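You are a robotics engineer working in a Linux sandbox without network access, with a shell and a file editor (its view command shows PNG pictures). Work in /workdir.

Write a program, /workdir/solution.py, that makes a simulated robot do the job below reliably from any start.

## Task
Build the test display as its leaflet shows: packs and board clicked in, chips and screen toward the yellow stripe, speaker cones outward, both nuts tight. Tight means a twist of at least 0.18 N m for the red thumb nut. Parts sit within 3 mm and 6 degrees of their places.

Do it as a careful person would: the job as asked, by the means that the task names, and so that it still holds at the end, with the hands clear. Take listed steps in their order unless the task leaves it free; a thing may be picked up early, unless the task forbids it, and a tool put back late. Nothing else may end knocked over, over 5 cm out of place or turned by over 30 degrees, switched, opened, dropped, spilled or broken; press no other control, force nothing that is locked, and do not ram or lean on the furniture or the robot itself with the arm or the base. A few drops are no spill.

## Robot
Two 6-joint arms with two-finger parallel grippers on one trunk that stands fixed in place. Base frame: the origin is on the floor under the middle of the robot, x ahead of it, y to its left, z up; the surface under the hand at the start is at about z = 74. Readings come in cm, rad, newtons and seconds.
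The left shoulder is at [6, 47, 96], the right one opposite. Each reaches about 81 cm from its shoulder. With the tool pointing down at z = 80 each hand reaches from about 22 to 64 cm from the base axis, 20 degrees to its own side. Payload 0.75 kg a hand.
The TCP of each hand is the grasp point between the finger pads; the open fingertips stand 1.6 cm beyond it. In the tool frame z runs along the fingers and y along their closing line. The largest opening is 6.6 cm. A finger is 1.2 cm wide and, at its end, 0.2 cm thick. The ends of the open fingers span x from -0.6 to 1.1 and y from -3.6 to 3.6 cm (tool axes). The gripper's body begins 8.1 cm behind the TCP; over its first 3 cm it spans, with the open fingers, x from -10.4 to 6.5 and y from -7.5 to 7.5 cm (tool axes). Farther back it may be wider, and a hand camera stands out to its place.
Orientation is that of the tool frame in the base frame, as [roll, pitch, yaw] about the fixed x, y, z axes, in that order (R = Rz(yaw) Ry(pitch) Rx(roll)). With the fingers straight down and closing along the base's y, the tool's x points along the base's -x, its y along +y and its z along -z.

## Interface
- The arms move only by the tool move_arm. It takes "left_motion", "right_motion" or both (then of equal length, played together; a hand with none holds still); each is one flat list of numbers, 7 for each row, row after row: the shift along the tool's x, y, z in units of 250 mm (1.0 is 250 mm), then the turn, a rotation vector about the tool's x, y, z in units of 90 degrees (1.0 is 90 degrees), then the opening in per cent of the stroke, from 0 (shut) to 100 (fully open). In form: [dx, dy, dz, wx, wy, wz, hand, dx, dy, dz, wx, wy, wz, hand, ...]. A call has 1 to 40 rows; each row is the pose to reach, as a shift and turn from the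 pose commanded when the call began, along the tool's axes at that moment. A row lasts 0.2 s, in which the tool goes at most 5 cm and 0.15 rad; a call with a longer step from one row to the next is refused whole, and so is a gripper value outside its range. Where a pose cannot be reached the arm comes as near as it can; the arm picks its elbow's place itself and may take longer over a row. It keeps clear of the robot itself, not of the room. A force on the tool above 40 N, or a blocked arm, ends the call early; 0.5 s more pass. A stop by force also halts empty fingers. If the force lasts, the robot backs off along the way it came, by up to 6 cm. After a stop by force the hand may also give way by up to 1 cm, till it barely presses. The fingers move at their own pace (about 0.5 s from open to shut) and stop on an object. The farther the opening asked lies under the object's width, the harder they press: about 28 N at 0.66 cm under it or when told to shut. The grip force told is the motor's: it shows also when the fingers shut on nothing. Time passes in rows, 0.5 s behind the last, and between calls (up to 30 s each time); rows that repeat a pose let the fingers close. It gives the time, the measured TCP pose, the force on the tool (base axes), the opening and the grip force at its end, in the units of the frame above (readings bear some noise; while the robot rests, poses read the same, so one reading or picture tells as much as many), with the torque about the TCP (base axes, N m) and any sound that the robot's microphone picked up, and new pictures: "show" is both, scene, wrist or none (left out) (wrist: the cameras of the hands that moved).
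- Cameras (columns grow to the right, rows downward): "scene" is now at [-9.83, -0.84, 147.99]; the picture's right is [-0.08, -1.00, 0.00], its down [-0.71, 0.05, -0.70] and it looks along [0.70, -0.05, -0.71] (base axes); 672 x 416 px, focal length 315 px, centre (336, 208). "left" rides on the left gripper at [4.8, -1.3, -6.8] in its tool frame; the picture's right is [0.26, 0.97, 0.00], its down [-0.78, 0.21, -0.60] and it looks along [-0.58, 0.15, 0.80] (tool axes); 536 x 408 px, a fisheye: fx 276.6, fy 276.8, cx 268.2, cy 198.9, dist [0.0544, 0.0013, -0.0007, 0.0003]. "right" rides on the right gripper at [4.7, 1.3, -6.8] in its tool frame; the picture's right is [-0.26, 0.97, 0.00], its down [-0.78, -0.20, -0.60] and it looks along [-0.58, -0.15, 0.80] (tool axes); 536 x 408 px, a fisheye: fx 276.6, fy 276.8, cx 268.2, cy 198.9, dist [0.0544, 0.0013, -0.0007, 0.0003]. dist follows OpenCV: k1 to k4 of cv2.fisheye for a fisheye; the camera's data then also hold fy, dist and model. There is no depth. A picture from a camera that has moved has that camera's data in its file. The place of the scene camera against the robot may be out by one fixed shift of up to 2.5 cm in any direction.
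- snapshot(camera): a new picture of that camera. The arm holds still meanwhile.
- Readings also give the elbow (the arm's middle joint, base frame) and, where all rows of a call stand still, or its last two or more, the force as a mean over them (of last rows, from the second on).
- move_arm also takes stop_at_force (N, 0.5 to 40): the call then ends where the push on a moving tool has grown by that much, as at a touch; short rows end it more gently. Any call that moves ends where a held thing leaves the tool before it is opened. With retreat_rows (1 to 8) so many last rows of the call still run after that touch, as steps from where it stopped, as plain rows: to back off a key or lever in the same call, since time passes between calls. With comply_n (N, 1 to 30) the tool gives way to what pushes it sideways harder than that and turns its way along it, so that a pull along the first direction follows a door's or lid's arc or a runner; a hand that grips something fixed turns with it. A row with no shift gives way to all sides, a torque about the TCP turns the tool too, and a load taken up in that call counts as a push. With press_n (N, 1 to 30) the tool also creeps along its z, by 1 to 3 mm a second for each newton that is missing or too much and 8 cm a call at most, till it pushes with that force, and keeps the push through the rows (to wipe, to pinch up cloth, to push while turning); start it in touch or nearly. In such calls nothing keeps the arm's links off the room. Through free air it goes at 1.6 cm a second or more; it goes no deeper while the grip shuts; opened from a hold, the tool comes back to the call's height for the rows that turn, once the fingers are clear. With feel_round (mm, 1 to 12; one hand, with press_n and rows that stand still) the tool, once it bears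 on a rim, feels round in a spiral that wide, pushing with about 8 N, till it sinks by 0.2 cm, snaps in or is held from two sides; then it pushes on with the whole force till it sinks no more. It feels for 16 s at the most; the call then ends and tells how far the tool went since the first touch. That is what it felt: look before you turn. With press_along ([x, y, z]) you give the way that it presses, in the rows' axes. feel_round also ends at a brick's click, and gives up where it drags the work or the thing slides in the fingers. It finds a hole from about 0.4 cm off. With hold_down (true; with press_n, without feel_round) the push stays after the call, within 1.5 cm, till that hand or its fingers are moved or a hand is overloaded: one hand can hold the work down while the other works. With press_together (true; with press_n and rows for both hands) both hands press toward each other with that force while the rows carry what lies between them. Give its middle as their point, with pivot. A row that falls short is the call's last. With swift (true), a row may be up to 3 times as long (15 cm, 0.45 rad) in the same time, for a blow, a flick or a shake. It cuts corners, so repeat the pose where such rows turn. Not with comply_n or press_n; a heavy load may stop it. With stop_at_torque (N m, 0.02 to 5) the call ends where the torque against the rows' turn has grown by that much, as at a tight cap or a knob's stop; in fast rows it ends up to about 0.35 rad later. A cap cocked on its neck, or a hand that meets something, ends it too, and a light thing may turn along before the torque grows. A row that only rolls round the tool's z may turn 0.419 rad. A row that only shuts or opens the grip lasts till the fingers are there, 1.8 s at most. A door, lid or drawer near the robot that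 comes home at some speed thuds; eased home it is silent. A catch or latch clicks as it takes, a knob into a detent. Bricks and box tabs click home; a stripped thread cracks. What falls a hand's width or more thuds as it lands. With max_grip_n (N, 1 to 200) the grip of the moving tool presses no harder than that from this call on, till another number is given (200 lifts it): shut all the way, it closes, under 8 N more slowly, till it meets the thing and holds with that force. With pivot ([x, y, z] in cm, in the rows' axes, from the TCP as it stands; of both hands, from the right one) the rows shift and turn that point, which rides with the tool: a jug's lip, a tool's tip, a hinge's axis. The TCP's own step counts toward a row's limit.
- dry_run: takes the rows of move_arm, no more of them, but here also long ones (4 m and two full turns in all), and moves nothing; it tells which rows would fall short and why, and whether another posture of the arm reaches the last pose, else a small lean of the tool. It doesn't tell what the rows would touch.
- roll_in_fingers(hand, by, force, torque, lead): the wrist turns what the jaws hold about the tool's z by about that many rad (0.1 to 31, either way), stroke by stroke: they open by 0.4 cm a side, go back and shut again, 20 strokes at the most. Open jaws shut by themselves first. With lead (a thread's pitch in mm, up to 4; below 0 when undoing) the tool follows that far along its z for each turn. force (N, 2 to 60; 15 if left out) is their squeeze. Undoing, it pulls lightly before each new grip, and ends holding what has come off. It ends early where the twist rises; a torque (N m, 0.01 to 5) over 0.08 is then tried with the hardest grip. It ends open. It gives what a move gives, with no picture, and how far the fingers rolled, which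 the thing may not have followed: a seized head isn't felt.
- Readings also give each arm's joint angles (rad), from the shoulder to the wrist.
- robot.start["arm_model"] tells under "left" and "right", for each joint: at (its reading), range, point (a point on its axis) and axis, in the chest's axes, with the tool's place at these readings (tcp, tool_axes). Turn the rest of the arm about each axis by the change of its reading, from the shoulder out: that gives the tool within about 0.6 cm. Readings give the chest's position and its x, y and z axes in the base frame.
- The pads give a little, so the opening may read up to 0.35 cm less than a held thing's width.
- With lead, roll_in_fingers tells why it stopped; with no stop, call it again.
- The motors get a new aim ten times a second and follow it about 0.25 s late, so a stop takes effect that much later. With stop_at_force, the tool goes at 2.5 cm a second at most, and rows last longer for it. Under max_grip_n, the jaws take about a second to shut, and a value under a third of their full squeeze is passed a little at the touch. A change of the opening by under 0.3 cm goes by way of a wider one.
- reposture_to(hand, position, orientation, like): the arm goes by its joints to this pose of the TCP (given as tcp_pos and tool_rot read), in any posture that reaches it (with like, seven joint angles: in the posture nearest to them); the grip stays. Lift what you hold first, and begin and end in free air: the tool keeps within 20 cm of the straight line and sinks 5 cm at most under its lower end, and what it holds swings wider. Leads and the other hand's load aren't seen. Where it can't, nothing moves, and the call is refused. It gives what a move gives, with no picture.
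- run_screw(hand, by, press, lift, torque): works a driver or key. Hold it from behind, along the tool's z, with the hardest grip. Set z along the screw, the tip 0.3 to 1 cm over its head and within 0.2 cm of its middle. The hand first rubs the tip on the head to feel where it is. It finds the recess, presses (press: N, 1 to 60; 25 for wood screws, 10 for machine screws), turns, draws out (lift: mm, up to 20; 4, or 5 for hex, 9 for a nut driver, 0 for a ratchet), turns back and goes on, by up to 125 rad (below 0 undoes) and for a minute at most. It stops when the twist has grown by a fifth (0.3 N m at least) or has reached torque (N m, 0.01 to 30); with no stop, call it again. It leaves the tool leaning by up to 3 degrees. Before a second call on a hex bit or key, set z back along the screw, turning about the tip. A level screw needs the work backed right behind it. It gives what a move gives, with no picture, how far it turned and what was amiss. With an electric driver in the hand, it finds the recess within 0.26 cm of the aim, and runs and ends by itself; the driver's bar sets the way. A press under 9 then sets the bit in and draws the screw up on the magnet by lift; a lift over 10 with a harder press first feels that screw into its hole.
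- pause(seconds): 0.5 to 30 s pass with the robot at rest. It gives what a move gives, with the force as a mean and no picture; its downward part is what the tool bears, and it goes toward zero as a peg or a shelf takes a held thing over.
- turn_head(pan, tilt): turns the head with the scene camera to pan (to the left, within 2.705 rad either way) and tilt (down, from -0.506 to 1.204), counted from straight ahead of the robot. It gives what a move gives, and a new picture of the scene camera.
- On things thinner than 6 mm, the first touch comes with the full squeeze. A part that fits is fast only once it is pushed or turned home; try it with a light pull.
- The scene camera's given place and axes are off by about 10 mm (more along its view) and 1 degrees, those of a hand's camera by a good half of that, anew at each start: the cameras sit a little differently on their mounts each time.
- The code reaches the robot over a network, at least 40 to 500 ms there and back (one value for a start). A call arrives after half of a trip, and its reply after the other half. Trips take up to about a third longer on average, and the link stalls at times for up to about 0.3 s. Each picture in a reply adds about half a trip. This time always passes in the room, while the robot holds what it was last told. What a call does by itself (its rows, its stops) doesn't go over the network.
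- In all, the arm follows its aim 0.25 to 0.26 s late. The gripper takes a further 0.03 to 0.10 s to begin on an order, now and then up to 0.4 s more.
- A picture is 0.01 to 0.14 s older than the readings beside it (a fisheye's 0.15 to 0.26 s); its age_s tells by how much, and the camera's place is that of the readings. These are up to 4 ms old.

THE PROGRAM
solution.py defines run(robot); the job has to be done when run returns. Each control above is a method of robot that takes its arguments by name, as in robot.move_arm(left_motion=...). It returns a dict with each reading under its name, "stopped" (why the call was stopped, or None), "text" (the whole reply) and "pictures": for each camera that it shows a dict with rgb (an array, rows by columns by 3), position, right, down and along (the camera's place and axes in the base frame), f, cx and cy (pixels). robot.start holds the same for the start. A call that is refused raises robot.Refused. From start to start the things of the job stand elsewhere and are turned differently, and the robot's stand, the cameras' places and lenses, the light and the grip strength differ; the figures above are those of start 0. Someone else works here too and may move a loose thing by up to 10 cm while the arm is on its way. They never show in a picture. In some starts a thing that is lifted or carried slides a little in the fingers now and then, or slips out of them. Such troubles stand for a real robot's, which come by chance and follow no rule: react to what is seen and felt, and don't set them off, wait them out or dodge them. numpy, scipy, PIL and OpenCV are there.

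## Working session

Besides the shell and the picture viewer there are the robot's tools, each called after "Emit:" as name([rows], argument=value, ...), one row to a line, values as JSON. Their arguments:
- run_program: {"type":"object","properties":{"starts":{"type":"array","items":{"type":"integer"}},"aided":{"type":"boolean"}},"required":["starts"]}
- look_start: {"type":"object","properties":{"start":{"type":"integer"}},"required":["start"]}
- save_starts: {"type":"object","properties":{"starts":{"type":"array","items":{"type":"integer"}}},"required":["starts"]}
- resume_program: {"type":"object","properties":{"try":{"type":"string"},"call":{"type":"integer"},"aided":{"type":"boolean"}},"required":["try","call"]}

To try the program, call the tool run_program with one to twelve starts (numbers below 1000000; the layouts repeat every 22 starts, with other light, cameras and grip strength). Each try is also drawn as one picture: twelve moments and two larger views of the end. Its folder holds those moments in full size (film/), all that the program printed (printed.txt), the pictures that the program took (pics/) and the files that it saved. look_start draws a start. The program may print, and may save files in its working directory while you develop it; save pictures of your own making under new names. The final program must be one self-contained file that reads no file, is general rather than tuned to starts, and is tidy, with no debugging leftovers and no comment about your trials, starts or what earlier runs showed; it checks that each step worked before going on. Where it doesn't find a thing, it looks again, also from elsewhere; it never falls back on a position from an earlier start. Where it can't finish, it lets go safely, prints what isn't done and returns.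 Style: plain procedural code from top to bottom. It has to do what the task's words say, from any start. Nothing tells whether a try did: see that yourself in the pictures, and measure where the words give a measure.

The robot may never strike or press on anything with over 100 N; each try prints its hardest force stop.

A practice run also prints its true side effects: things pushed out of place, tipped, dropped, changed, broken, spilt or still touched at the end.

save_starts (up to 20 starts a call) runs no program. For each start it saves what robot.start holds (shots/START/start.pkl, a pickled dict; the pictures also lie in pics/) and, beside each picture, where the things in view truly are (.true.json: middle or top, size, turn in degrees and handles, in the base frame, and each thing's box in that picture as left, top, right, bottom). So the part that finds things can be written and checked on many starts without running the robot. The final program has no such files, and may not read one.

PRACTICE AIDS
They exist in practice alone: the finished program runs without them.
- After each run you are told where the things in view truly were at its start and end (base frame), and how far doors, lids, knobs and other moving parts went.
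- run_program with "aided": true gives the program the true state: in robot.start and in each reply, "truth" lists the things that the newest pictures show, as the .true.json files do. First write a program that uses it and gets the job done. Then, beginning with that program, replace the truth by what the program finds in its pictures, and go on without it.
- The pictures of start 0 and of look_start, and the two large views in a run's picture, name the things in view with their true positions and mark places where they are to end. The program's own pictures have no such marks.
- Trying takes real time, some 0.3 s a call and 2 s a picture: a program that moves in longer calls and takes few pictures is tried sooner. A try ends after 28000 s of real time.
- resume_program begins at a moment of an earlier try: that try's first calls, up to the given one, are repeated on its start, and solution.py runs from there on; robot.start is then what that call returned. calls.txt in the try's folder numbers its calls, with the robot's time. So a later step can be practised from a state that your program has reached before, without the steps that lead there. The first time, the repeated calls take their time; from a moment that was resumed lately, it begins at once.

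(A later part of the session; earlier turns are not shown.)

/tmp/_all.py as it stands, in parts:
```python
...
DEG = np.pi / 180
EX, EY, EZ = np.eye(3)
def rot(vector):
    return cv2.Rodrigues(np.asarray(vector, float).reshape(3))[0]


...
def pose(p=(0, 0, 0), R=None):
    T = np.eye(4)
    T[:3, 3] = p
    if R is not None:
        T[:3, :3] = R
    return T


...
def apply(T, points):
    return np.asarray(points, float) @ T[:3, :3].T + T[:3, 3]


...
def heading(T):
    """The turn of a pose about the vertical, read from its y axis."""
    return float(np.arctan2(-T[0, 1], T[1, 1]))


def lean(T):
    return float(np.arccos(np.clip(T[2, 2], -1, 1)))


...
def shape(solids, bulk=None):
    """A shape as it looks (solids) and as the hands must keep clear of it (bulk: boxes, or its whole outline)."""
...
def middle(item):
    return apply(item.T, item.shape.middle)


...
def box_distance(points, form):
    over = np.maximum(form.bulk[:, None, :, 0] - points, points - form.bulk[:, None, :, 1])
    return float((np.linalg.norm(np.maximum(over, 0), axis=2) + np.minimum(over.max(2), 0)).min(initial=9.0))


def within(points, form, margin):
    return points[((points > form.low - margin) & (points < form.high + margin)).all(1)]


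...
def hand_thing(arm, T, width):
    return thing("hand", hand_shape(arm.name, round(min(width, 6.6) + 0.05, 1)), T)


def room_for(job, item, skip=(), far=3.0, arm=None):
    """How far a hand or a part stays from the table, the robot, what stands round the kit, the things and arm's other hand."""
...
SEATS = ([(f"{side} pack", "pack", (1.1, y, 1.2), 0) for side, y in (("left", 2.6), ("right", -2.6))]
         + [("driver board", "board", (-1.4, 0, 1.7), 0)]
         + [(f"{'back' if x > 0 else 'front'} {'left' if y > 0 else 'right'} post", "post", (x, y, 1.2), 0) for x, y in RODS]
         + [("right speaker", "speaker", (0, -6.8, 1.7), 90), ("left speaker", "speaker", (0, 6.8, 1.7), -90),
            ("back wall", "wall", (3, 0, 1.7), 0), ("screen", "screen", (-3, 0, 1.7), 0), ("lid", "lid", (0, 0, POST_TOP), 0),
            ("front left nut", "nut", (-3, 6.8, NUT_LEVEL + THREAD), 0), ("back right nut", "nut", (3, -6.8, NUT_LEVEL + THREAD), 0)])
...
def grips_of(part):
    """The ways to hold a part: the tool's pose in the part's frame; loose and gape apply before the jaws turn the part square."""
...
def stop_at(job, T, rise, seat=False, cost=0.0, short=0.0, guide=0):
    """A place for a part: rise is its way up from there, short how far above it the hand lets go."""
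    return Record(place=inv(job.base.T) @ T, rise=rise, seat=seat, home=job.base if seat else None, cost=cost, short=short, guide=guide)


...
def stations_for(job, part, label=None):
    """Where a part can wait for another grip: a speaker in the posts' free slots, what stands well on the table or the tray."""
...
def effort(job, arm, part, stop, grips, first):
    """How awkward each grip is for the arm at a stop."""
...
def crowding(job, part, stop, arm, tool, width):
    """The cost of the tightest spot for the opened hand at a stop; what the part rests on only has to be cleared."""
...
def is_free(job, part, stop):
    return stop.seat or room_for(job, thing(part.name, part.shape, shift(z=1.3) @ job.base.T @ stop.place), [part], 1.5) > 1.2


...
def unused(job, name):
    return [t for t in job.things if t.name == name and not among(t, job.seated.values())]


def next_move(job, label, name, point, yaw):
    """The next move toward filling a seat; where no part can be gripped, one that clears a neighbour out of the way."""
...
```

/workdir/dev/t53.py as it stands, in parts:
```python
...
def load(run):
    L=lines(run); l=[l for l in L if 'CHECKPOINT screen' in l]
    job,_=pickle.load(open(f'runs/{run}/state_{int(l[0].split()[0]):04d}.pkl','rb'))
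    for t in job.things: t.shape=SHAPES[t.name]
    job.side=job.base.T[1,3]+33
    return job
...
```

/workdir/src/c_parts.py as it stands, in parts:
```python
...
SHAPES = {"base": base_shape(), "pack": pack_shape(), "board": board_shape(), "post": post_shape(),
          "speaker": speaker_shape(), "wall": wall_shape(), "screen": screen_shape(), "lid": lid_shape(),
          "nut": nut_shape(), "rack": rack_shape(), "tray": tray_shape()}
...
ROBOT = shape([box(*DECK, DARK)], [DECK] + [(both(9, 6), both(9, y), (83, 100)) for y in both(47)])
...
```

```bash
cd /workdir && cat src/f_room.py && sed -n 1,60p dev/t21.py && grep -n "def restore" -A25 dev/*.py | head -60
```

```text
# ----------------------------------------------------------------------------------------------
# Room: how near the hand and what it holds come to the things on the table
# ----------------------------------------------------------------------------------------------
def box_distance(points, form):
    over = np.maximum(form.bulk[:, None, :, 0] - points, points - form.bulk[:, None, :, 1])
    return float((np.linalg.norm(np.maximum(over, 0), axis=2) + np.minimum(over.max(2), 0)).min(initial=9.0))


def within(points, form, margin):
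    return points[((points > form.low - margin) & (points < form.high + margin)).all(1)]


def distance_between(a, b, far=3.0):
    """The least distance between two things, up to far; below 0 where they overlap."""
    least = far
    if norm(apply(a.T, a.shape.middle) - apply(b.T, b.shape.middle)) > a.shape.radius + b.shape.radius + far:
        return least
    for one, other in ((a, b), (b, a)):
        points = within(apply(inv(other.T) @ one.T, one.shape.outline), other.shape, far)
        if len(points) and other.name == "hand":
            least = min(least, *((points @ s.planes[:, :3].T + s.planes[:, 3]).max(1).min() for s in other.shape.solids))
        elif len(points):
            least = min(least, box_distance(points, other.shape))
    return least


def hand_thing(arm, T, width):
    return thing("hand", hand_shape(arm.name, round(min(width, 6.6) + 0.05, 1)), T)


def room_for(job, item, skip=(), far=3.0, arm=None):
    """How far a hand or a part stays from the table, the robot, what stands round the kit, the things and arm's other hand."""
    points = apply(item.T, item.shape.outline)
    height = points[:, 2] - TABLE_TOP
    floor = np.clip(1.1 * (points[:, 1] - job.side), 0, 17)
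    least = min(far, (height - floor).min(), (job.back + 0.35 * height - points[:, 0]).min())
    offset = sum(a.errors[6:9] for a in job.arms.values()) / 2
    least = min(least, box_distance(within(points - offset, ROBOT, far + 1.4), ROBOT) - 1.4)
    for other in job.things:
        if not any(other is s for s in skip) and not any(other is a.held for a in job.arms.values()):
            least = min(least, distance_between(item, other, far))
    if arm:
        other = other_arm(job, arm)
        least = min(least, distance_between(item, hand_thing(other, tool_of(other), other.width), far))
    return least


def strain(arm, T):
    """How awkward a tool pose, or each of a stack, is for the arm; infinite where it is out of reach."""
    q = inverse(arm.name, pose(-arm.errors[6:9]) @ T) - arm.errors[:6]
    bend, roll, pitch, spin = q[..., 2] - ELBOW_BEND, q[..., 3], q[..., 4], q[..., 5]
    spare = np.minimum(q - JOINT_LOW, JOINT_HIGH - q).min(-1)
    beyond = (bend < 0.3) | (pitch < 0.4) | (np.abs(roll) > 1.45) | (spare < 0.06)
    cost = (np.maximum(0.85 - bend, 0) / 0.3) ** 2 + (np.maximum(0.8 - pitch, 0) / 0.4) ** 2 + (spin / 3) ** 2 * 0.5
    return np.where(beyond, np.inf, cost + (np.maximum(0.12 - spare, 0) / 0.02) ** 2)
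exec(open('/workdir/dev/lib.py').read())
sh=open('/workdir/dev/shim.py').read(); exec(sh[sh.index('NAMES ='):].replace('def seed','import json\ndef seed'))
LOG=[]
def trace(*a): LOG.append(a)
def fake_job(s,sign=1):
    st,tr=shot(s); job=make_job(Record(start=st)); job.things=seed(s); get=lambda n:[t for t in job.things if t.name==n]
    job.base=get('base')[0]; job.back=job.base.T[0,3]+22; job.side=job.base.T[1,3]+33
    for t in job.things:
        if t.tilt>10:
            m=middle(t); t.T=pose(m,t.T[:3,:3]@rot(EY*t.tilt*DEG*sign))@pose(-t.shape.middle)
            alt=thing(t.name,t.shape,pose(m,rot(EZ*heading(t.T))@rot(-EY*t.tilt*DEG*sign))@pose(-t.shape.middle))
            if t.name=='pack' and t.tilt<60 and alt.T[0,2]>t.T[0,2]: t.T=alt.T
    b=job.base.T[:3,3]; job.spots=[np.array([b[0]-10.6,b[1]+y,74]) for y in(-12,-8,-4,0,4,8,12)]+[np.array([b[0]-8.8,b[1]+y,74]) for y in(-4,0,4)]; job.tray=get('tray')[0]
    return job
if __name__=='__main__':
  for a in sys.argv[1:]:
    s=abs(int(a)); job=fake_job(s,-1 if a[0]=='-' else 1); t0=time.time(); out=[]
    for label,name,point,yaw in SEATS:
        o=name[:4]+' '
        for k in range(6):
            m=next_move(job,label,name,point,yaw)
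            if not m: o+='NONE!!'; t=([t for t in job.things if t.name==name and not among(t,job.seated.values())]+[thing(name,SHAPES[name],np.eye(4))])[0]; t.T=job.base.T@pose(point,rot(EZ*yaw*DEG)); break
            t=m.part; g=m.grip; t.T=job.base.T@m.goal.place; t.home=job.base if m.goal.seat else None
            o+='%s%s%d%s%s%s%s'%('' if t.name==name else '['+t.name+']',m.arm.name[0].upper(),g.tilt,'w' if g.width>3 else '','+%.1f'%g.cost if g.cost>.3 else '','s%.1f'%m.goal.short if m.goal.short else '','g' if m.goal.guide else '')
            if m.last: o+='(%.0f)'%(m.cost-4); break
            o+='>'
        out.append(o); job.seated[label]=t
    print(a,'|'.join(out),'%.0fs'%(time.time()-t0),flush=True)
dev/shim.py:58:def restore(path, robot):
dev/shim.py-59-    job, DEV.calls = pickle.load(open(path, 'rb')); job.robot = robot
dev/shim.py-60-    job.__dict__.setdefault("side", job.base.T[1,3]+33 if job.base else 200)
dev/shim.py-61-    for t in job.things: t.shape = SHAPES.get(t.name, t.shape)
dev/shim.py-62-    return job
dev/shim.py-63-NAMES = {'screen panel': 'screen', 'back wall': 'wall', 'display lid': 'lid', 'slotted post': 'post', 'speaker plate': 'speaker', 'driver board': 'board', 'battery pack': 'pack', 'red thumb nut': 'nut', 'display base': 'base', 'post board': 'tray', 'panel rack': 'rack'}
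dev/shim.py-64-def true_things(tr):
dev/shim.py-65-    out = []
dev/shim.py-66-    for x in tr:
dev/shim.py-67-        n = NAMES.get(x['name'])
dev/shim.py-68-        if n:
dev/shim.py-69-            c = x['centre']; T = pose([c[0], c[1], c[2] - x['size'][2] / 2 if n not in ('tray', 'rack', 'base') else 74], rot(EZ * (x['yaw'] + 90) * DEG))
dev/shim.py-70-            out.append(thing(n, SHAPES[n], T @ (shift(x=-.32) if n == 'speaker' else shift(x=.1) if n == 'board' else np.eye(4)))); out[-1].tilt = x['tilt']
dev/shim.py-71-    return out
dev/shim.py-72-def seed(s):
dev/shim.py-73-    import glob
dev/shim.py-74-    tr = []
dev/shim.py-75-    for f in glob.glob(f'/workdir/shots/{s % 22}/**/*.true.json', recursive=True):
dev/shim.py-76-        for x in json.load(open(f))['things']:
dev/shim.py-77-            if not any(x['name'] == y['name'] and x['centre'] == y['centre'] for y in tr): tr.append(x)
dev/shim.py-78-    T = true_things(tr); get = lambda n: [t for t in T if t.name == n]
dev/shim.py-79-    def add(n, P): T.append(thing(n, SHAPES[n], pose(np.r_[P[:2, 3], 74], P[:3, :3]))); T[-1].tilt = 0
dev/shim.py-80-    if not get('base'): add('base', pose({8: (40.5, .5, 74), 21: (40.5, 10.5, 74)}[s % 22]))
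dev/shim.py-81-    if not get('rack'): add('rack', get('screen')[0].T @ shift(10.5))
dev/shim.py-82-    if not get('tray'): add('tray', pose(np.mean([t.T[:3, 3] for t in get('post')], 0), get('post')[0].T[:3, :3]) @ shift(-7.75))
dev/shim.py-83-    return T
```

```bash
cd /workdir && cat src/g_motion.py
```

```text
# ----------------------------------------------------------------------------------------------
# Motion. Each joint trails its command by a sag and by a play that depends on its last direction
# ----------------------------------------------------------------------------------------------
STIFFNESS = np.array([68.0, 240.0, 230.0, 23.0, 50.0, 10.0])  # N m per rad


def require(condition, trouble):
    if not condition:
        raise RuntimeError(trouble)


def order(job, name, **arguments):
    """Calls the robot and takes over its readings."""
    reply = getattr(job.robot, name)(**arguments)
    job.heard += "".join(line for line in reply["text"].splitlines() if line.startswith("heard"))
    for arm in job.arms.values():
        if arm.name + "_tcp_pos" in reply:
            note_posture(job, arm, inverse(arm.name, read_pose(reply, arm.name)))
            arm.width = reply[arm.name + "_gripper_width"]
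    return reply


def trailing(q, play):
    """How far each joint rests beyond its command."""
    load = 6.35 * np.sin(q[1] + ELBOW_BEND) + 3.85 * np.sin(q[1] + q[2])
    sag = np.array([0, 2.5 * load, 7, 0, 0, 0])
    slack = np.array([0.3 * load, 4.8 + 1.12 * load, 5, 1.8, 1, 2.2])
    return (sag - slack * play) * 1e-3


def follow(job, arm, joints, loads=None, hold=0, **options):
    """Runs through the joint positions, one row each or more; gives the last reply. A stop not asked for is an error.

    With loads (joint torques, one for each position) the tool is meant to bear on something."""
    def command(q):
        return forward(arm.name, q - trailing(q, play))[0]

    play, last = arm.play, arm.aim - arm.load / STIFFNESS
    path = [(command(arm.aim), play, arm.aim, arm.load)]
    for q, load in zip(joints, np.zeros((len(joints), 6)) if loads is None else loads):
        play, last = np.clip(play + (q - last) / 0.0012, -1, 1), q
        start, goal = path[-1][0], command(q + load / STIFFNESS)
        step = gap(start, goal)
        count = int(max(norm(step[:3]) / 4.5, norm(step[3:]) / 0.14)) + 1
        path += [(blend(start, goal, (k + 1) / count), play, q + load / STIFFNESS, load) for k in range(count)]
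    path += path[-1:] * hold
    for first in range(0, len(path) - 1, 40):
        origin, rows = inv(path[first][0]), []
        for T, arm.play, arm.aim, arm.load in path[first + 1:first + 41]:
            rows += [*(origin @ T)[:3, 3] / 25, *rotvec(origin @ T) / (np.pi / 2), arm.opening]
        reply = order(job, "move_arm", **{arm.name + "_motion": [float(v) for v in rows]}, **options)
        if reply["stopped"]:
            arm.play, arm.load = np.zeros(6), np.zeros(6)
            arm.aim = arm.q + trailing(arm.q, arm.play)
            require("the torque grew" in reply["stopped"], f"the {arm.name} arm was stopped: {reply['stopped']}")
            return reply
    if loads is None:
        arm.aim = arm.aim + (arm.q - arm.aim) * np.clip(0.55 + norm(path[-1][2] - path[0][2]) * 2, 0, 1)
    return reply


def line(arm, start, goals, step=1.5):
    """Joint positions along straight lines through the goals."""
    joints = []
    for goal in goals:
        way = gap(start, goal)
        count = int(max(norm(way[:3]) / step, norm(way[3:]) / 0.08)) + 1
        joints += [joints_for(arm, blend(start, goal, (k + 1) / count)) for k in range(count)]
        start = goal
    return joints


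def glide(job, arm, *goals, step=1.5, hold=0):
    return follow(job, arm, line(arm, tool_of(arm), goals, step), hold=hold)


def levers(arm, q, point):
    """How a point that rides with the tool moves with each joint."""
    _, points, axes = forward(arm.name, q + arm.errors[:6])
    return np.vstack([np.cross(axes, point - arm.errors[6:9] - points).T, axes.T])


def load_for(arm, q, point, force):
    return levers(arm, q, point)[:3].T @ force / 100


def fine_step(arm, q, point, move, twist=0.0):
    """A small shift of a point and turn about the vertical, by the joints that have the least play."""
    ways, joints = ([0, 1, 2, 5], [0, 1, 4, 5]) if move[2] else ([0, 1, 5], [0, 4, 5])
    step = np.zeros(6)
    step[joints] = np.linalg.solve(levers(arm, q, point)[np.ix_(ways, joints)], np.r_[move, 0, 0, twist][ways])
    return step


def settle(job, arm, goal, point=PAD, tolerance=0.1, height=0.2, tries=4):
    """Corrects the tool's place till a point of it is near its goal, sideways and in height, unless something blocks it."""
    before = np.zeros(3)
    for attempt in range(tries + 1):
        T = tool_of(arm)
        off, twist = apply(goal, point) - apply(T, point), gap(T, goal)[3:]
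        size = max(norm(off[:2]) / tolerance, abs(off[2]) / height, norm(twist[:2]) / (1.0 * DEG), abs(twist[2]) / (0.5 * DEG))
        trace("settle", attempt, off * 10, twist / DEG)
        if size < 1 + 0.15 * attempt or attempt == tries or (norm(off) > 0.6 and norm(off - before) < 0.25):
            return size < 3
        before = off
        wanted = fine_step(arm, arm.q, apply(T, point), off * [1, 1, abs(off[2]) > 0.7 * height], twist[2])
        if norm(off[:2]) > 0.4 or norm(twist[:2]) > 0.9 * DEG:
            wanted = joints_for(arm, goal) - arm.q
        follow(job, arm, [arm.aim + wanted * 0.45, arm.aim + wanted * 0.9], hold=1)


def way_out(job, arm, q):
    """Joint positions that draw an empty hand back toward its shoulder till it could rise past the other hand."""
    other, T, path = other_arm(job, arm), tool_at(arm, q), [q]
    beside, back = hand_thing(other, tool_of(other), other.width), pose(unit((SHOULDER[arm.name] - T[:3, 3]) * [1, 1, 0]) * 2.5)
    while len(path) < 6 and any(distance_between(hand_thing(arm, shift(z=z) @ T, 6.6), beside) < 2.5 for z in range(0, 17, 4)):
        T = back @ T
        if arm.held or room_for(job, hand_thing(arm, T, 6.6)) < 2:
            break
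        path.append(joints_for(arm, T))
    return path


def climb(arm, path, height):
    """Goes on from joint positions by raising the tool straight up, or by the shoulder alone where the arm gets too long."""
    path, steps = list(path), int(np.ceil(height / 2.5))
    for _ in range(steps):
        higher = joints_for(arm, shift(z=height / steps) @ tool_at(arm, path[-1]))
        path.append(higher if higher[2] - ELBOW_BEND > 0.3 and higher[4] > 0.3 else path[-1] - np.eye(6)[1] * height / steps / 60)
    return path


def travel_path(job, arm, q):
    """A path by the joints, begun and ended as high up as it takes to clear the things."""
    def room(joints):
        T = tool_at(arm, joints)
        bodies = [hand_thing(arm, T, width)] + ([thing("part", arm.held.shape, T @ arm.grip)] if arm.held else [])
        return min(room_for(job, body, far=2.0, arm=arm) for body in bodies)

    width, best = max(arm.width, arm.opening * 0.066), (-np.inf, None)
    needed, ends = min(room(arm.q), room(q), 1.8) - 0.05, [way_out(job, arm, end) for end in (arm.q, q)]
    for level, least in ((0, 0), (85, 1), (89, 2), (93, 3), (97, 5), (101, 8), (106, 12)):
        up, down = (climb(arm, end, max(level - tool_at(arm, end[0])[2, 3], least)) for end in ends)
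        span = gap(tool_at(arm, up[-1]), tool_at(arm, down[-1]))
        share = np.linspace(0, 1, int(max(norm(span[:3]) / 3.2, np.abs(down[-1] - up[-1]).max() / 0.11)) + 4)
        across_top = [up[-1] + (down[-1] - up[-1]) * s for s in share - np.sin(2 * np.pi * share) / (2 * np.pi) * 0.6]
        spare = min(map(room, across_top))
        best = max(best, (spare, up[1:] + across_top + down[-2::-1]), key=lambda b: b[0])
        if spare >= (1.75 if least else needed) and (least or needed > 1.2 or norm(span[:3]) < 3):
            break
    return best[1]


def travel(job, arm, goal, opening=None):
    if opening is not None:
        arm.opening = opening
    return follow(job, arm, travel_path(job, arm, joints_for(arm, goal)), hold=1)


def set_fingers(job, arm, width, rows=3, **options):
    arm.opening = float(np.clip(width / 0.066, 0, 100))
    return order(job, "move_arm", **{arm.name + "_motion": [0, 0, 0, 0, 0, 0, arm.opening] * rows}, **options)
```

```bash
cd /workdir && cat > dev/t62.py <<'E'
exec(open('/workdir/dev/lib.py').read())
import pickle
def trace(*a): print(*a)
job,_=pickle.load(open('runs/024_start75/state_0064.pkl','rb'))
for t in job.things: t.shape=SHAPES.get(t.name,t.shape)
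p=unused(job,'pack')[0]
print('ROBOT',ROBOT.bulk if hasattr(ROBOT,'bulk') else None)
print('base',job.base.T[:3,3],'spots',job.spots)
for sg in (1,-1):
    R=rot(EZ*-161*DEG)@rot(EY*sg*90*DEG)
    p.T=pose([23.9,-9.5,75.0],R)@pose(-p.shape.middle); p.home=None
    print('sg',sg,'axis',p.T[:3,2], heading(p.T)/DEG)
    grips=grips_of(p); start=stop_at(job,p.T,2.0)
    for arm in job.arms.values():
        e=effort(job,arm,p,start,grips,True)
        ok=[k for k in np.argsort(e) if e[k]<np.inf]
        res=[(k,crowding(job,p,start,arm,grips[k].loose,grips[k].gape)) for k in ok]
        print(arm.name,len(ok),'reachable;',[(int(grips[k].tilt),grips[k].width,round(grips[k].cost,1),round(e[k],1),round(c,1)) for k,c in res if c<np.inf][:14])
        for k,c in res[:6]:
            h=hand_thing(arm,p.T@grips[k].T,grips[k].width+.7); pts=apply(h.T,h.shape.outline)
            print('   ',grips[k].tilt,grips[k].width,round(grips[k].cost,1),round(e[k],1),c,'robot',round(box_distance(within(pts,ROBOT,5),ROBOT)-1.4,2),'room',round(room_for(job,h,[p],3),2))
    print(next_move(job,*SEATS[1]))
E
python3 dev/t62.py 2>&1 | cut -c1-420; grep -n "ROBOT" -B2 -A6 src/c_parts.py | head -40
```

```text
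ROBOT [[[-20.   18. ]
  [-70.   70. ]
  [ 70.   83.3]]

 [[ -3.   15. ]
  [-56.  -38. ]
  [ 83.  100. ]]

 [[ -3.   15. ]
  [ 38.   56. ]
  [ 83.  100. ]]]
base [35.41 -4.15 74.  ] spots [array([ 24.88, -12.3 ,  74.  ]), array([24.88, -8.3 , 74.  ]), array([24.88, -4.3 , 74.  ]), array([24.88, -0.3 , 74.  ]), array([24.88,  3.7 , 74.  ]), array([24.88,  7.7 , 74.  ]), array([26.68, -8.3 , 74.  ]), array([26.68, -4.3 , 74.  ]), array([26.68, -0.3 , 74.  ])]
sg 1 axis [-0.95 -0.33  0.  ] -161.0
left 0 reachable; []
right 36 reachable; [(-90, 3.8, 2.8, np.float64(0.0), 1.0), (90, 3.8, 2.8, np.float64(0.3), np.float64(1.8)), (90, 3.8, 2.4, np.float64(0.3), np.float64(0.0))]
    -90 3.8 2.8 0.0 1.022303873714548 robot 0.26 room 0.44
    -90 3.8 2.4 0.0 inf robot -0.21 room -0.03
    -90 3.8 1.2 0.1 inf robot -1.91 room -1.73
    -90 3.8 0.3 0.1 inf robot -2.7 room -2.72
    -90 3.8 1.0 0.1 inf robot -2.7 room -2.72
    -90 3.8 1.4 0.1 inf robot -2.7 room -2.72
None
sg -1 axis [0.95 0.33 0.  ] -161.0
left 0 reachable; []
right 70 reachable; [(90, 3.8, 1.4, np.float64(0.0), 1.0), (-90, 3.8, 1.4, np.float64(0.3), np.float64(1.8)), (-90, 3.8, 1.0, np.float64(0.3), np.float64(0.0)), (-75, 3.8, 1.2, np.float64(0.5), np.float64(0.1))]
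    90 3.8 1.4 0.0 1.022303873714548 robot 0.26 room 0.44
    90 3.8 1.0 0.0 inf robot -0.31 room -0.12
    90 3.8 0.3 0.1 inf robot -1.25 room -1.07
    90 3.8 1.2 0.1 inf robot -2.58 room -2.39
    90 3.8 2.4 0.1 inf robot -2.7 room -2.72
    90 3.8 2.8 0.1 inf robot -2.7 room -2.72
None
103-DECK = ((-20, 18), both(70), (70, 83.3))  # the robot's own, on which the arms stand
104-TABLE = shape([box((0, 90), both(90), (70, TABLE_TOP), SKY, False), box(*DECK, DARK, False)])
105:ROBOT = shape([box(*DECK, DARK)], [DECK] + [(both(9, 6), both(9, y), (83, 100)) for y in both(47)])
106-FINGER_TIP = [((-0.13, 0.88), (0, 0.14), 1.56), ((-1.41, 1.59), (0.35, 1.72), -2)]
107-FINGER_ROOT = [FINGER_TIP[1], ((-2.6, 2.2), (0.5, 3.2), -5.5), ((-2.4, 2.2), (0.5, 3.2), -8.1)]
108-FINGER_BULGE = [((1, 1.6), (0.35, 1.7), -1.8), ((1, 3.2), (0.5, 2.8), -4.3), ((1, 3.2), (0.5, 3.2), -6),
109-                ((1, 2.5), (0.5, 3.2), -8.1)]
110-PAD = np.array([0.33, 0.0, 1.0])
111-
```

```bash
cd /workdir && cat > dev/t62.py <<'E'
exec(open('/workdir/dev/lib.py').read())
import pickle
def trace(*a): print(*a)
job,_=pickle.load(open('runs/024_start75/state_0064.pkl','rb'))
for t in job.things: t.shape=SHAPES.get(t.name,t.shape)
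p=unused(job,'pack')[0]
for t in job.things: print(t.name, middle(t).round(1), round(heading(t.T)/DEG))
for sg in (1,-1):
    R=rot(EZ*-161*DEG)@rot(EY*sg*90*DEG)
    p.T=pose([23.9,-9.5,75.0],R)@pose(-p.shape.middle); p.home=None
    grips=grips_of(p); start=stop_at(job,p.T,2.0)
    sts=stations_for(job,p); free=[s for s in sts if is_free(job,p,s)]
    lying=[s for s in free if lean(job.base.T@s.place)>1]
    print('sg',sg,len(sts),len(free),len(lying))
    arm=job.arms['right']
    e=effort(job,arm,p,start,grips,True)
    ok=[k for k in np.argsort(e) if e[k]<np.inf and crowding(job,p,start,arm,grips[k].loose,grips[k].gape)<np.inf]
    print('start grips',[(grips[k].tilt,grips[k].width,round(grips[k].cost,1)) for k in ok])
    reach=[]
    for s in free:
        e=effort(job,arm,p,s,[grips[k] for k in ok],False)
        if any(x<np.inf and crowding(job,p,s,arm,grips[k].T,grips[k].width)<np.inf for x,k in zip(e,ok)): reach.append(s)
    print('reach',len(reach))
    for s in reach:
        T=job.base.T@s.place; o=[]
        for a in job.arms.values():
            e=effort(job,a,p,s,grips,False)
            o+=[(a.name[0],int(grips[k].tilt),grips[k].width) for k in range(len(grips)) if e[k]<np.inf and abs(grips[k].tilt)<75 and crowding(job,p,s,a,grips[k].T,grips[k].width)<np.inf]
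        print(apply(T,p.shape.middle).round(1),T[:3,2].round(2),o[:6])
E
python3 dev/t62.py 2>&1 | cut -c1-260 | head -90; grep -n "pack" src/c_parts.py
```

```text
base [35.4 -4.2 79.8] 0
rack [42.7 18.1 74.7] 1
screen [32.2 18.  78.5] 1
board [39.1 18.  77.8] 1
speaker [46.4 22.2 78.6] 1
speaker [46.5 14.  78.6] 1
wall [53.2 18.2 78.6] 1
tray [ 38.4 -23.4  74.5] -5
post [ 43.7 -20.3  78.8] -5
post [ 43.  -27.3  78.8] -5
post [ 49.1 -20.8  78.8] -5
post [ 48.5 -27.8  78.8] -5
lid [50.5 -3.8 76.7] 11
pack [ 39.4 -18.7  77.9] -19
pack [36.5 -1.6 78.5] 0
nut [ 29.  -21.2  75.4] 123
nut [ 28.6 -26.   75.4] 101
sg 1 540 290 108
start grips [(np.int64(-90), 3.8, 2.8), (np.int64(90), 3.8, 2.8), (np.int64(90), 3.8, 2.4)]
reach 9
[ 24.9 -12.3  75. ] [-1.  0.  0.] []
[24.9 -4.3 75. ] [-0.94  0.34  0.  ] []
[24.9 -4.3 75. ] [-1.  0.  0.] []
[24.9 -4.3 75. ] [-0.94 -0.34  0.  ] []
[24.9 -0.3 75. ] [-1.  0.  0.] []
[24.9  3.7 75. ] [-0.94  0.34  0.  ] []
[24.9  3.7 75. ] [-0.94 -0.34  0.  ] []
[24.9  7.7 75. ] [-0.94  0.34  0.  ] []
[24.9  7.7 75. ] [-1.  0.  0.] []
sg -1 540 290 108
start grips [(np.int64(90), 3.8, 1.4), (np.int64(-90), 3.8, 1.4), (np.int64(-90), 3.8, 1.0), (np.int64(-75), 3.8, 1.2)]
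reach 9
[ 24.9 -12.3  75. ] [ 1. -0.  0.] []
[24.9 -4.3 75. ] [ 0.94 -0.34  0.  ] [('r', -58, 3.8), ('r', -58, 3.8), ('r', 58, 3.8)]
[24.9 -4.3 75. ] [ 1. -0.  0.] []
[24.9 -4.3 75. ] [0.94 0.34 0.  ] [('l', -58, 3.8), ('l', -58, 3.8), ('r', -58, 3.8), ('r', -58, 3.8)]
[24.9 -0.3 75. ] [ 1. -0.  0.] []
[24.9  3.7 75. ] [ 0.94 -0.34  0.  ] []
[24.9  3.7 75. ] [0.94 0.34 0.  ] []
[24.9  7.7 75. ] [ 0.94 -0.34  0.  ] []
[24.9  7.7 75. ] [ 1. -0.  0.] [('l', 58, 3.8)]
31:def pack_shape():
95:SHAPES = {"base": base_shape(), "pack": pack_shape(), "board": board_shape(), "post": post_shape(),
```

```bash
cd /workdir && for d in runs/01[4-9]_* runs/02[0-4]_*; do n=$(grep -c -E "slipped|left the tool" $d/printed.txt); if [ "$n" != 0 ]; then echo "== $d"; grep -E "slipped|left the tool|Not done|is built" $d/printed.txt | cut -c1-150; fi; done; ls -d runs/01[4-9]_* runs/02[0-4]_* | wc -l; cat src/k_skills.py
```

```text
== runs/017_start29
back right nut: the nut slipped out
The display is built.
== runs/017_start37
right pack: the right arm was stopped: stopped in row 8 (right hand): the held thing left the tool; the commanded pose is now the measured one
The display is built.
== runs/018_start47
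right pack: the right arm was stopped: stopped in row 7 (right hand): the held thing left the tool; the commanded pose is now the measured one
The display is built.
== runs/018_start48
lid: the left arm was stopped: stopped in row 9 (left hand): the held thing left the tool; the commanded pose is now the measured one
Not done: lid, front left nut, back right nut
== runs/018_start49
right pack: the left arm was stopped: stopped in row 1 (right hand): the held thing left the tool; the commanded pose is now the measured one
The display is built.
== runs/019_start0
back left post: left the tool
back left post: left the tool
lid: left the tool
front left nut: left the tool
Not done: left pack, right pack, driver board, back left post, back right post, front left post, front right post, right speaker, left speaker, back w
== runs/019_start16
back left post: left the tool
back right post: left the tool
lid: left the tool
front left nut: left the tool
Not done: left pack, right pack, driver board, back left post, back right post, front left post, front right post, right speaker, left speaker, back w
== runs/019_start18
back left post: left the tool
back left post: left the tool
back left post: left the tool
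== runs/019_start2
back left post: left the tool
back right post: left the tool
lid: left the tool
front left nut: left the tool
front left nut: left the tool
Not done: left pack, right pack, driver board, back left post, back right post, front left post, front right post, right speaker, left speaker, back w
== runs/019_start31
back left post: left the tool
back right post: left the tool
lid: left the tool
front left nut: left the tool
Not done: left pack, right pack, driver board, back left post, back right post, front left post, front right post, right speaker, left speaker, back w
== runs/019_start4
post: left the tool
back left post: left the tool
== runs/021_start92
lid: the lid slipped out
The display is built.
== runs/024_start106
screen: the screen slipped out
The display is built.
== runs/024_start75
right pack: the right arm was stopped: stopped in row 8 (right hand): the held thing left the tool; the commanded pose is now the measured one
Not done: right pack, driver board, back left post, back right post, front left post, front right post, right speaker, left speaker, back wall, screen
66


# ----------------------------------------------------------------------------------------------
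# Taking a part
# ----------------------------------------------------------------------------------------------
def doubt_grip(job, arm, slide, pivot):
    """The pads centre a part and square it; it may only have slid along them and turned between them."""
    attend(job, arm.held, freedom([slide, 0.015, slide], [0.35, pivot * (0.4 if arm.held.name == "nut" else 1), 0.25]), PAD)


def way_up(T):
    """The direction nearest to straight up in which a tool at T can leave a part between its fingers."""
    return unit(EZ - T[2, 1] * T[:3, 1])


def spot_part(job, arm, part):
    """Measures a part from the side before it is taken; tells whether it was seen."""
    if lean(part.T) > 12 * DEG:
        ways = freedom(0.3, 5)
    else:
        ways = freedom([0.45, 0.45, 0.1], {"nut": [5, 5, 0.1], "pack": [0.7, 0.7, 5]}.get(part.name, [0.5, 2, 3]), part.T)
    for rank in range(2):
        if look_at(job, arm, part, middle(part), (45, 60), rank=rank):
            attend(job, part, ways, middle(part))
            if measure(job, take_view(job, arm), part, 0.38):
                return True
    return False


def take(job, move):
    arm, grip, part, kind = move.arm, move.grip, move.part, KINDS[move.part.name]

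    def above(height):
        return pose(way_up(part.T @ grip.loose) * height) @ part.T @ grip.loose

    park(job, other_arm(job, arm))
    require(spot_part(job, arm, part), f"the {part.name} is not where it was")
    reach = apply(part.T, part.shape.outline)[:, 2].max() - apply(above(0), PAD)[2] + 1.5
    travel(job, arm, above(reach + 1.8), 100)
    loosen(job, PART, freedom([0.06, 0.06, 0.03], 0.3))
    require(measure(job, take_view(job, arm), part, 0.3), f"the {part.name} is not where it was")
    room = room_for(job, hand_thing(arm, above(0), grip.gape + 0.7), [part, part.home], 1.0)
    arm.opening = (grip.gape + np.clip(0.5 + room, 0.7, 1.3)) / 0.066
    glide(job, arm, above(reach), step=0.6, hold=1)
    require(settle(job, arm, above(reach), tolerance=0.15, height=0.4), f"the hand does not get over the {part.name}")
    glide(job, arm, above(0), step=0.6)
    require(settle(job, arm, above(0), tolerance=0.12, height=0.15), f"the hand does not get round the {part.name}")
    set_fingers(job, arm, 0, 4)
    if part.name == "board" and arm.width > grip.width + 0.04:  # the fingertip is on the chip
        set_fingers(job, arm, 1.0)
        glide(job, arm, shift(z=0.25) @ tool_of(arm), step=0.1, hold=1)
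        set_fingers(job, arm, 0, 4)
    slip = gap(inv(grip.loose), inv(tool_of(arm)) @ part.T)
    trace("gripped", arm.width, slip * [10, 10, 10, 57, 57, 57])
    require(abs(arm.width - grip.width + 0.08) < 0.35, f"the grip on the {part.name} is amiss")
    arm.held, arm.grip, part.home = part, nudge(inv(grip.T), slip * [1, 0, 1, 0, 1, 0]), None
    glide(job, arm, shift(z=move.start.rise + 0.3) @ tool_of(arm), step=0.6)
    trace("lifted", arm.width)
    require(abs(arm.width - grip.width + 0.08) < 0.3, f"the {part.name} slipped out")


def note_slide(job, view):
    """A tall part can slide far down between the fingers without its long edges showing it, but its top does."""
    arm, part, found = view.arm, view.arm.held, []
    T, top = part.T, part.shape.high * EZ
    for drop in (0, 0.7, 1.4, 2.0):
        part.T = shift(z=-drop) @ T
        score = fit_in(job, view, [part], freedom([0.15, 0.15, 0.25], 2), apply(part.T, top), search=3).score
        found.append((score - 0.02 * (drop > 0), apply(part.T, top) - apply(T, top)))
    score, slide = max(found, key=lambda f: f[0])
    trace("slide", score, slide * 10)
    if score > 0.35 and slide[2] < -0.4:
        arm.grip = pose(slide @ tool_of(arm)[:3, :3] * [1, 0, 1]) @ arm.grip
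    part.T = tool_of(arm) @ arm.grip


def bring(job, arm, place, rank=0):
    """Carries the part to a place on the base, and sets the other hand's camera to watch it there."""
    T = job.base.T @ place
    if not rank:
        travel(job, arm, shift(z=1.6) @ T @ inv(arm.grip))
        if arm.held.name in TALL:
            note_slide(job, take_view(job, arm))
    lower = [hand_thing(arm, shift(z=z) @ T @ inv(arm.grip), 6.6) for z in (4, 0, -4, -KINDS[arm.held.name].drop)]
    require(look_at(job, other_arm(job, arm), arm.held, T[:3, 3], (25, 40), lower, rank), "no place to watch from")


def check_held(job, arm, slide, pivot, over_base):
    """Measures the base and the held part with both hands' cameras; tells whether the part was seen."""
    doubt_grip(job, arm, slide, pivot)
    watched, own = take_view(job, other_arm(job, arm)), take_view(job, arm)
    based = measure(job, watched, job.base)
    place_view(job, own)
    if not (measure(job, own, job.base) | based) and over_base:
        jostle_base(job, 0.6, 3.0)
        place_view(job, watched)
        require(measure(job, watched, job.base), "the base is not where it was")
    if arm.held.name in TALL:
        place_view(job, own)
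        note_slide(job, own)
    place_view(job, watched)
    seen = measure(job, watched, arm.held, 0.38)
    place_view(job, own)
    return (arm.held.name in ("nut", "lid") and measure(job, own, arm.held, 0.38)) or seen


def let_go(job, arm, width):
    part = arm.held
    set_fingers(job, arm, min(width + 0.7, 6.6))
    arm.held = job.part = None
    rise = apply(part.T, part.shape.outline)[:, 2].max() - apply(tool_of(arm), PAD)[2] + 4.0
    glide(job, arm, pose(way_up(tool_of(arm)) * rise) @ tool_of(arm), step=0.7)


# ----------------------------------------------------------------------------------------------
# Putting a part in
# ----------------------------------------------------------------------------------------------
def bear(job, arm, point, steps):
    """Leads the held part through steps of (pose, force at a point of it, small slide), a row for each."""
    joints, loads = [], []
    for T, force, slide in steps:
        q, at = joints_for(arm, T @ inv(arm.grip)), apply(T, point)
        joints.append(q + fine_step(arm, q, at, slide + np.zeros(3)))
        loads.append(load_for(arm, q, at, force + np.zeros(3)))
    return follow(job, arm, joints, loads, hold=1)


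def shares(count):
    return np.linspace(0, 1, count + 1)[1:]


def off_seat(part, goal, point=(0, 0, 0)):
    """How far a point of the part is from its seat, in the seat's axes."""
    return apply(inv(goal) @ part.T, point) - point


def hover(job, arm, place, point, tolerance=0.08):
    """Holds the part at a place on the base, measuring until it is known to be there."""
    def goal():
        return job.base.T @ place @ inv(arm.grip)

    slide, pivot, misses = 0.25, 3.0, 0
    glide(job, arm, goal(), step=0.5, hold=1)
    for attempt in range(5):
        settle(job, arm, goal(), apply(arm.grip, point), 0.3, 0.4)
        before = arm.grip
        if not check_held(job, arm, slide, pivot, np.all(np.abs(place[:2, 3]) < (5, 9))):
            slide, pivot, misses = 0.7, 9.0, misses + 1
            require(misses < 3, f"the {arm.held.name} is not seen in the hand")
            if misses == 2:
                bring(job, arm, place, 1)
            continue
        trace("hover", attempt, off_seat(arm.held, job.base.T @ place, point) * 10, "grip", gap(before, arm.grip) * [10, 10, 10, 57, 57, 57])
        steady = norm(gap(before, arm.grip)[3:]) < 3 * DEG
        slide, pivot = (0.1, 1.0) if steady else (0.3, 4.0)
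        if steady and norm(off_seat(arm.held, job.base.T @ place, point)) < 0.7:
            break
    return settle(job, arm, goal(), apply(arm.grip, point), tolerance, 0.3)


def both_ends_in(job, arm, seat):
    """A long panel that rests on a post turns between the fingers unfelt, so the cameras have to tell."""
    kind = KINDS[arm.held.name]
    check_held(job, arm, 0.15, 2.5, False)
    heights = [off_seat(arm.held, job.base.T @ seat, EY * end)[2] for end in both(kind.foot[1])]
    trace("ends", (np.array(heights) - kind.drop) * 10, off_seat(arm.held, job.base.T @ seat)[:2] * 10, gap(job.base.T @ seat, arm.held.T)[3:] / DEG)
    return max(heights) < kind.drop - 0.2


def enter_by_corner(job, arm, seat, corner):
    """Dips the low corner of the leaning part in, draws it into the seat's corner and stands the part up there."""
    part, kind = arm.held, KINDS[arm.held.name]
    foot, inset = np.r_[kind.foot * corner, 0], np.r_[kind.inset * corner, 0]

    def at(depth, inward, leaning, twist=0.0):
        return job.base.T @ seat @ corner_pose(kind, corner, depth, inward, leaning, twist)

    if not hover(job, arm, seat @ hover_pose(kind, corner), foot):
        return False
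    trace("hovering", Corner(job, arm, seat, foot, corner))
    axes = (job.base.T @ seat)[:3, :3]
    pull, slide = axes @ np.r_[kind.pull * corner, 0], axes @ inset
    bear(job, arm, foot, [(at(-0.5 + 0.75 * s, 1, 1), 0, 0) for s in shares(5)])
    trace("touched", Corner(job, arm, seat, foot, corner))
    bear(job, arm, foot, [(at(0.25 + 0.25 * s, 1, 1), pull * s, slide * min(2 * s, 1)) for s in shares(10)])
    trace("drawn", Corner(job, arm, seat, foot, corner))
    short = (off_seat(part, job.base.T @ seat, foot)[:2] * corner < -0.13) | [False, part.name in LONG]
    more, leaning, twist = axes @ np.r_[kind.pull * corner * short, 0], np.ones(2), 0.0
    if more.any():
        bear(job, arm, foot, [(at(0.5 - 0.2 * np.sin(np.pi * s), 1, 1), pull + more * np.sin(2.4 * s), slide) for s in shares(10)])
        trace("redrawn", Corner(job, arm, seat, foot, corner))
    if part.name in LONG:  # its far end is dipped in and drawn to the slot's side in the same way
        leaning, twist = np.array([1, 0.35]), 0.6 * corner.prod()
        bear(job, arm, foot, [(at(0.5, 1, 1 + (leaning - 1) * s, -1.5 * twist * min(2 * s, 1)), pull + more * 0.6, slide) for s in shares(8)])
        trace("far", Corner(job, arm, seat, foot, corner))
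        bear(job, arm, foot, [(at(0.5, 1, leaning, twist * (2.5 * s - 1.5)), pull + more * 0.6, slide) for s in shares(8)])
        trace("fardrawn", Corner(job, arm, seat, foot, corner))
    bear(job, arm, foot, [(at(0.5, 1 - s, leaning * (1 - s), twist * (1 - 0.6 * s)),
                           pull * (1 - 0.3 * s) + more * 0.6 * (1 - s) - EZ * s, slide * (1 - s)) for s in shares(10)])
    trace("upright", Corner(job, arm, seat, foot, corner))
    if part.name in LONG and not both_ends_in(job, arm, seat):
        return False
    deep = min(kind.drop, 1.2)
    bear(job, arm, foot, [(at(0.5 + (deep - 0.5) * s, 0, 0, kind.wiggle * np.sin(4 * np.pi * s)),
                           pull * 0.7 * (1 - s) - EZ * (1 + 2 * s * (deep == kind.drop)), 0) for s in shares(12)])
    trace("sunk", Corner(job, arm, seat, foot, corner))
    return off_seat(part, job.base.T @ seat)[2] < kind.drop - deep + 0.28


def enter_on_rods(job, arm, seat):
    """Lowers the part over the rods' pointed ends, trying again where it lands beside them."""
    part, kind = arm.held, KINDS[arm.held.name]
    seat = seat @ shift(z=(PLAIN_ROD_TOP - ROD_TOP) * (seat[0, 3] * seat[1, 3] > 1))

    def move_to(height, count):
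        off = gap(part.T, job.base.T @ seat @ shift(z=kind.drop + height))
        step, early = (fine_step(arm, arm.q, part.T[:3, 3], off[:3] * [k, k, 1 - k], off[5] * k) for k in (0, 1))
        follow(job, arm, [arm.aim + step * s + early * min(3 * s, 1) for s in shares(count)], hold=1)

    if not hover(job, arm, seat @ hover_pose(kind, None), np.zeros(3)):
        return False
    for peck in range(3):
        trace("hovering", off_seat(part, job.base.T @ seat) * 10 - [0, 0, kind.drop * 10], gap(job.base.T @ seat, part.T)[3:] / DEG)
        move_to(-0.8, 7)
        trace("sunk", off_seat(part, job.base.T @ seat) * 10 - [0, 0, kind.drop * 10], gap(job.base.T @ seat, part.T)[3:] / DEG)
        if off_seat(part, job.base.T @ seat)[2] < kind.drop - 0.45:
            return True
        move_to(0.6, 3)
    return False


def slide_home(job, arm, seat):
    """Lowers the part along its guides, stage by stage; tells whether it got to the bottom."""
    part, goal, stuck = arm.held, job.base.T @ seat, 0
    while stuck < 3:
        height = off_seat(part, goal)[2]
        low = max(height - 2.8, 0)
        wiggle = KINDS[part.name].wiggle * stuck
        bear(job, arm, np.zeros(3), [(goal @ pose((0, 0, height + (low - height) * s), rot(EZ * wiggle * DEG * np.sin(4 * np.pi * s))),
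                                      -EZ * 2.5 * s * (low == 0), 0) for s in shares(12 if stuck else 7)])
        trace("slid", off_seat(part, goal) * 10, gap(goal, part.T)[3:] / DEG, arm.width)
        if low == 0 and off_seat(part, goal)[2] < 0.27:
            return True
        if norm(off_seat(part, goal)[:2]) > 0.62:
            return False
        stuck += off_seat(part, goal)[2] > low + (0.8 if low else 0)
    return off_seat(part, goal)[2] < 0.6


def has_clicked(job):
    return job.heard.count("snap") > job.heard.count("pop")


def click_home(job, arm, seat):
    """Presses ever harder till the part is heard to snap in."""
    goal, last = job.base.T @ seat, 3.0
    for force in (8.0, 13.0, 18.0, 24.0):
        bear(job, arm, np.zeros(3), [(goal, -EZ * (last + (force - last) * s), 0) for s in shares(3)])
        trace("pressed", force, off_seat(arm.held, goal) * 10, gap(goal, arm.held.T)[3:] / DEG, arm.width)
        last = force
        if has_clicked(job):
            break
    bear(job, arm, np.zeros(3), [(goal, -EZ * last * (1 - s), 0) for s in shares(3)])
    return has_clicked(job)


def put_in(job, move):
    """Seats the held part, trying again from above where it does not go in."""
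    arm, kind, seat = move.arm, KINDS[move.part.name], move.goal.place
    corner = corner_for(job, arm, move.goal)
    bring(job, arm, seat @ hover_pose(kind, corner))
    for dither in (0, 0, 0.12, -0.24, 0.36, -0.48, 0.24):
        job.heard, arm.grip = "", shift(y=dither) @ arm.grip
        done = enter_on_rods(job, arm, seat) if kind.foot is None else enter_by_corner(job, arm, seat, corner)
        if done or has_clicked(job):
            done = click_home(job, arm, seat) if move.part.name in CLICKING else slide_home(job, arm, seat @ shift(z=move.goal.short))
        jostle_base(job, 0.08, 0.5)
        trace("ATTEMPT", move.part.name, dither, done)
        if done:
            return
        glide(job, arm, shift(z=kind.drop + 1.2 - off_seat(move.part, job.base.T @ seat)[2]) @ tool_of(arm), step=0.5)
    raise RuntimeError(f"the {move.part.name} does not go in")


def set_down(job, arm, place):
    """Lowers the held part till it bears lightly on what is under it; tells whether that is at the place."""
    bring(job, arm, shift(z=1.5) @ place)
    hover(job, arm, shift(z=1.5) @ place, np.zeros(3), 0.4)
    T = job.base.T @ place
    glide(job, arm, shift(z=0.6) @ T @ inv(arm.grip), step=0.5)
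    bear(job, arm, np.zeros(3), [(shift(z=0.6 - 0.6 * s) @ T, -EZ * 1.5 * s, 0) for s in shares(6)])
    trace("set down", off_seat(arm.held, T) * 10, gap(T, arm.held.T)[3:] / DEG)
    return norm(off_seat(arm.held, T)) < 0.6


def sits_right(job, arm, part, place, watched=True):
    """Checks that the part that was let go is in its place, from other viewpoints too if it does not seem so."""
    jostle_base(job, 0.08, 0.4)
    for rank in range(3):
        part.T, seen = job.base.T @ place, False
        attend(job, part, freedom([0.15, 0.15, 0.3], 1.5), middle(part))
        if rank:
            look_at(job, arm, part, middle(part), (30, 50), rank=rank - 1)
        for camera in [other_arm(job, arm)] * (watched and not rank) + [arm]:
            view = take_view(job, camera)
            measure(job, view, job.base)
            seen |= measure(job, view, part, 0.35)
        off = gap(job.base.T @ place @ pose(part.shape.middle), part.T @ pose(part.shape.middle))
        trace("RELEASED", seen, off * [10, 10, 10, 57, 57, 57], "base", job.base.T[:2, 3], heading(job.base.T) / DEG)
        job.part = None
        park(job, other_arm(job, arm))
        if seen and norm(off[:3]) < 0.29 and norm(off[3:]) < 5 * DEG:
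            part.T = job.base.T @ place
            return True
    return False
```

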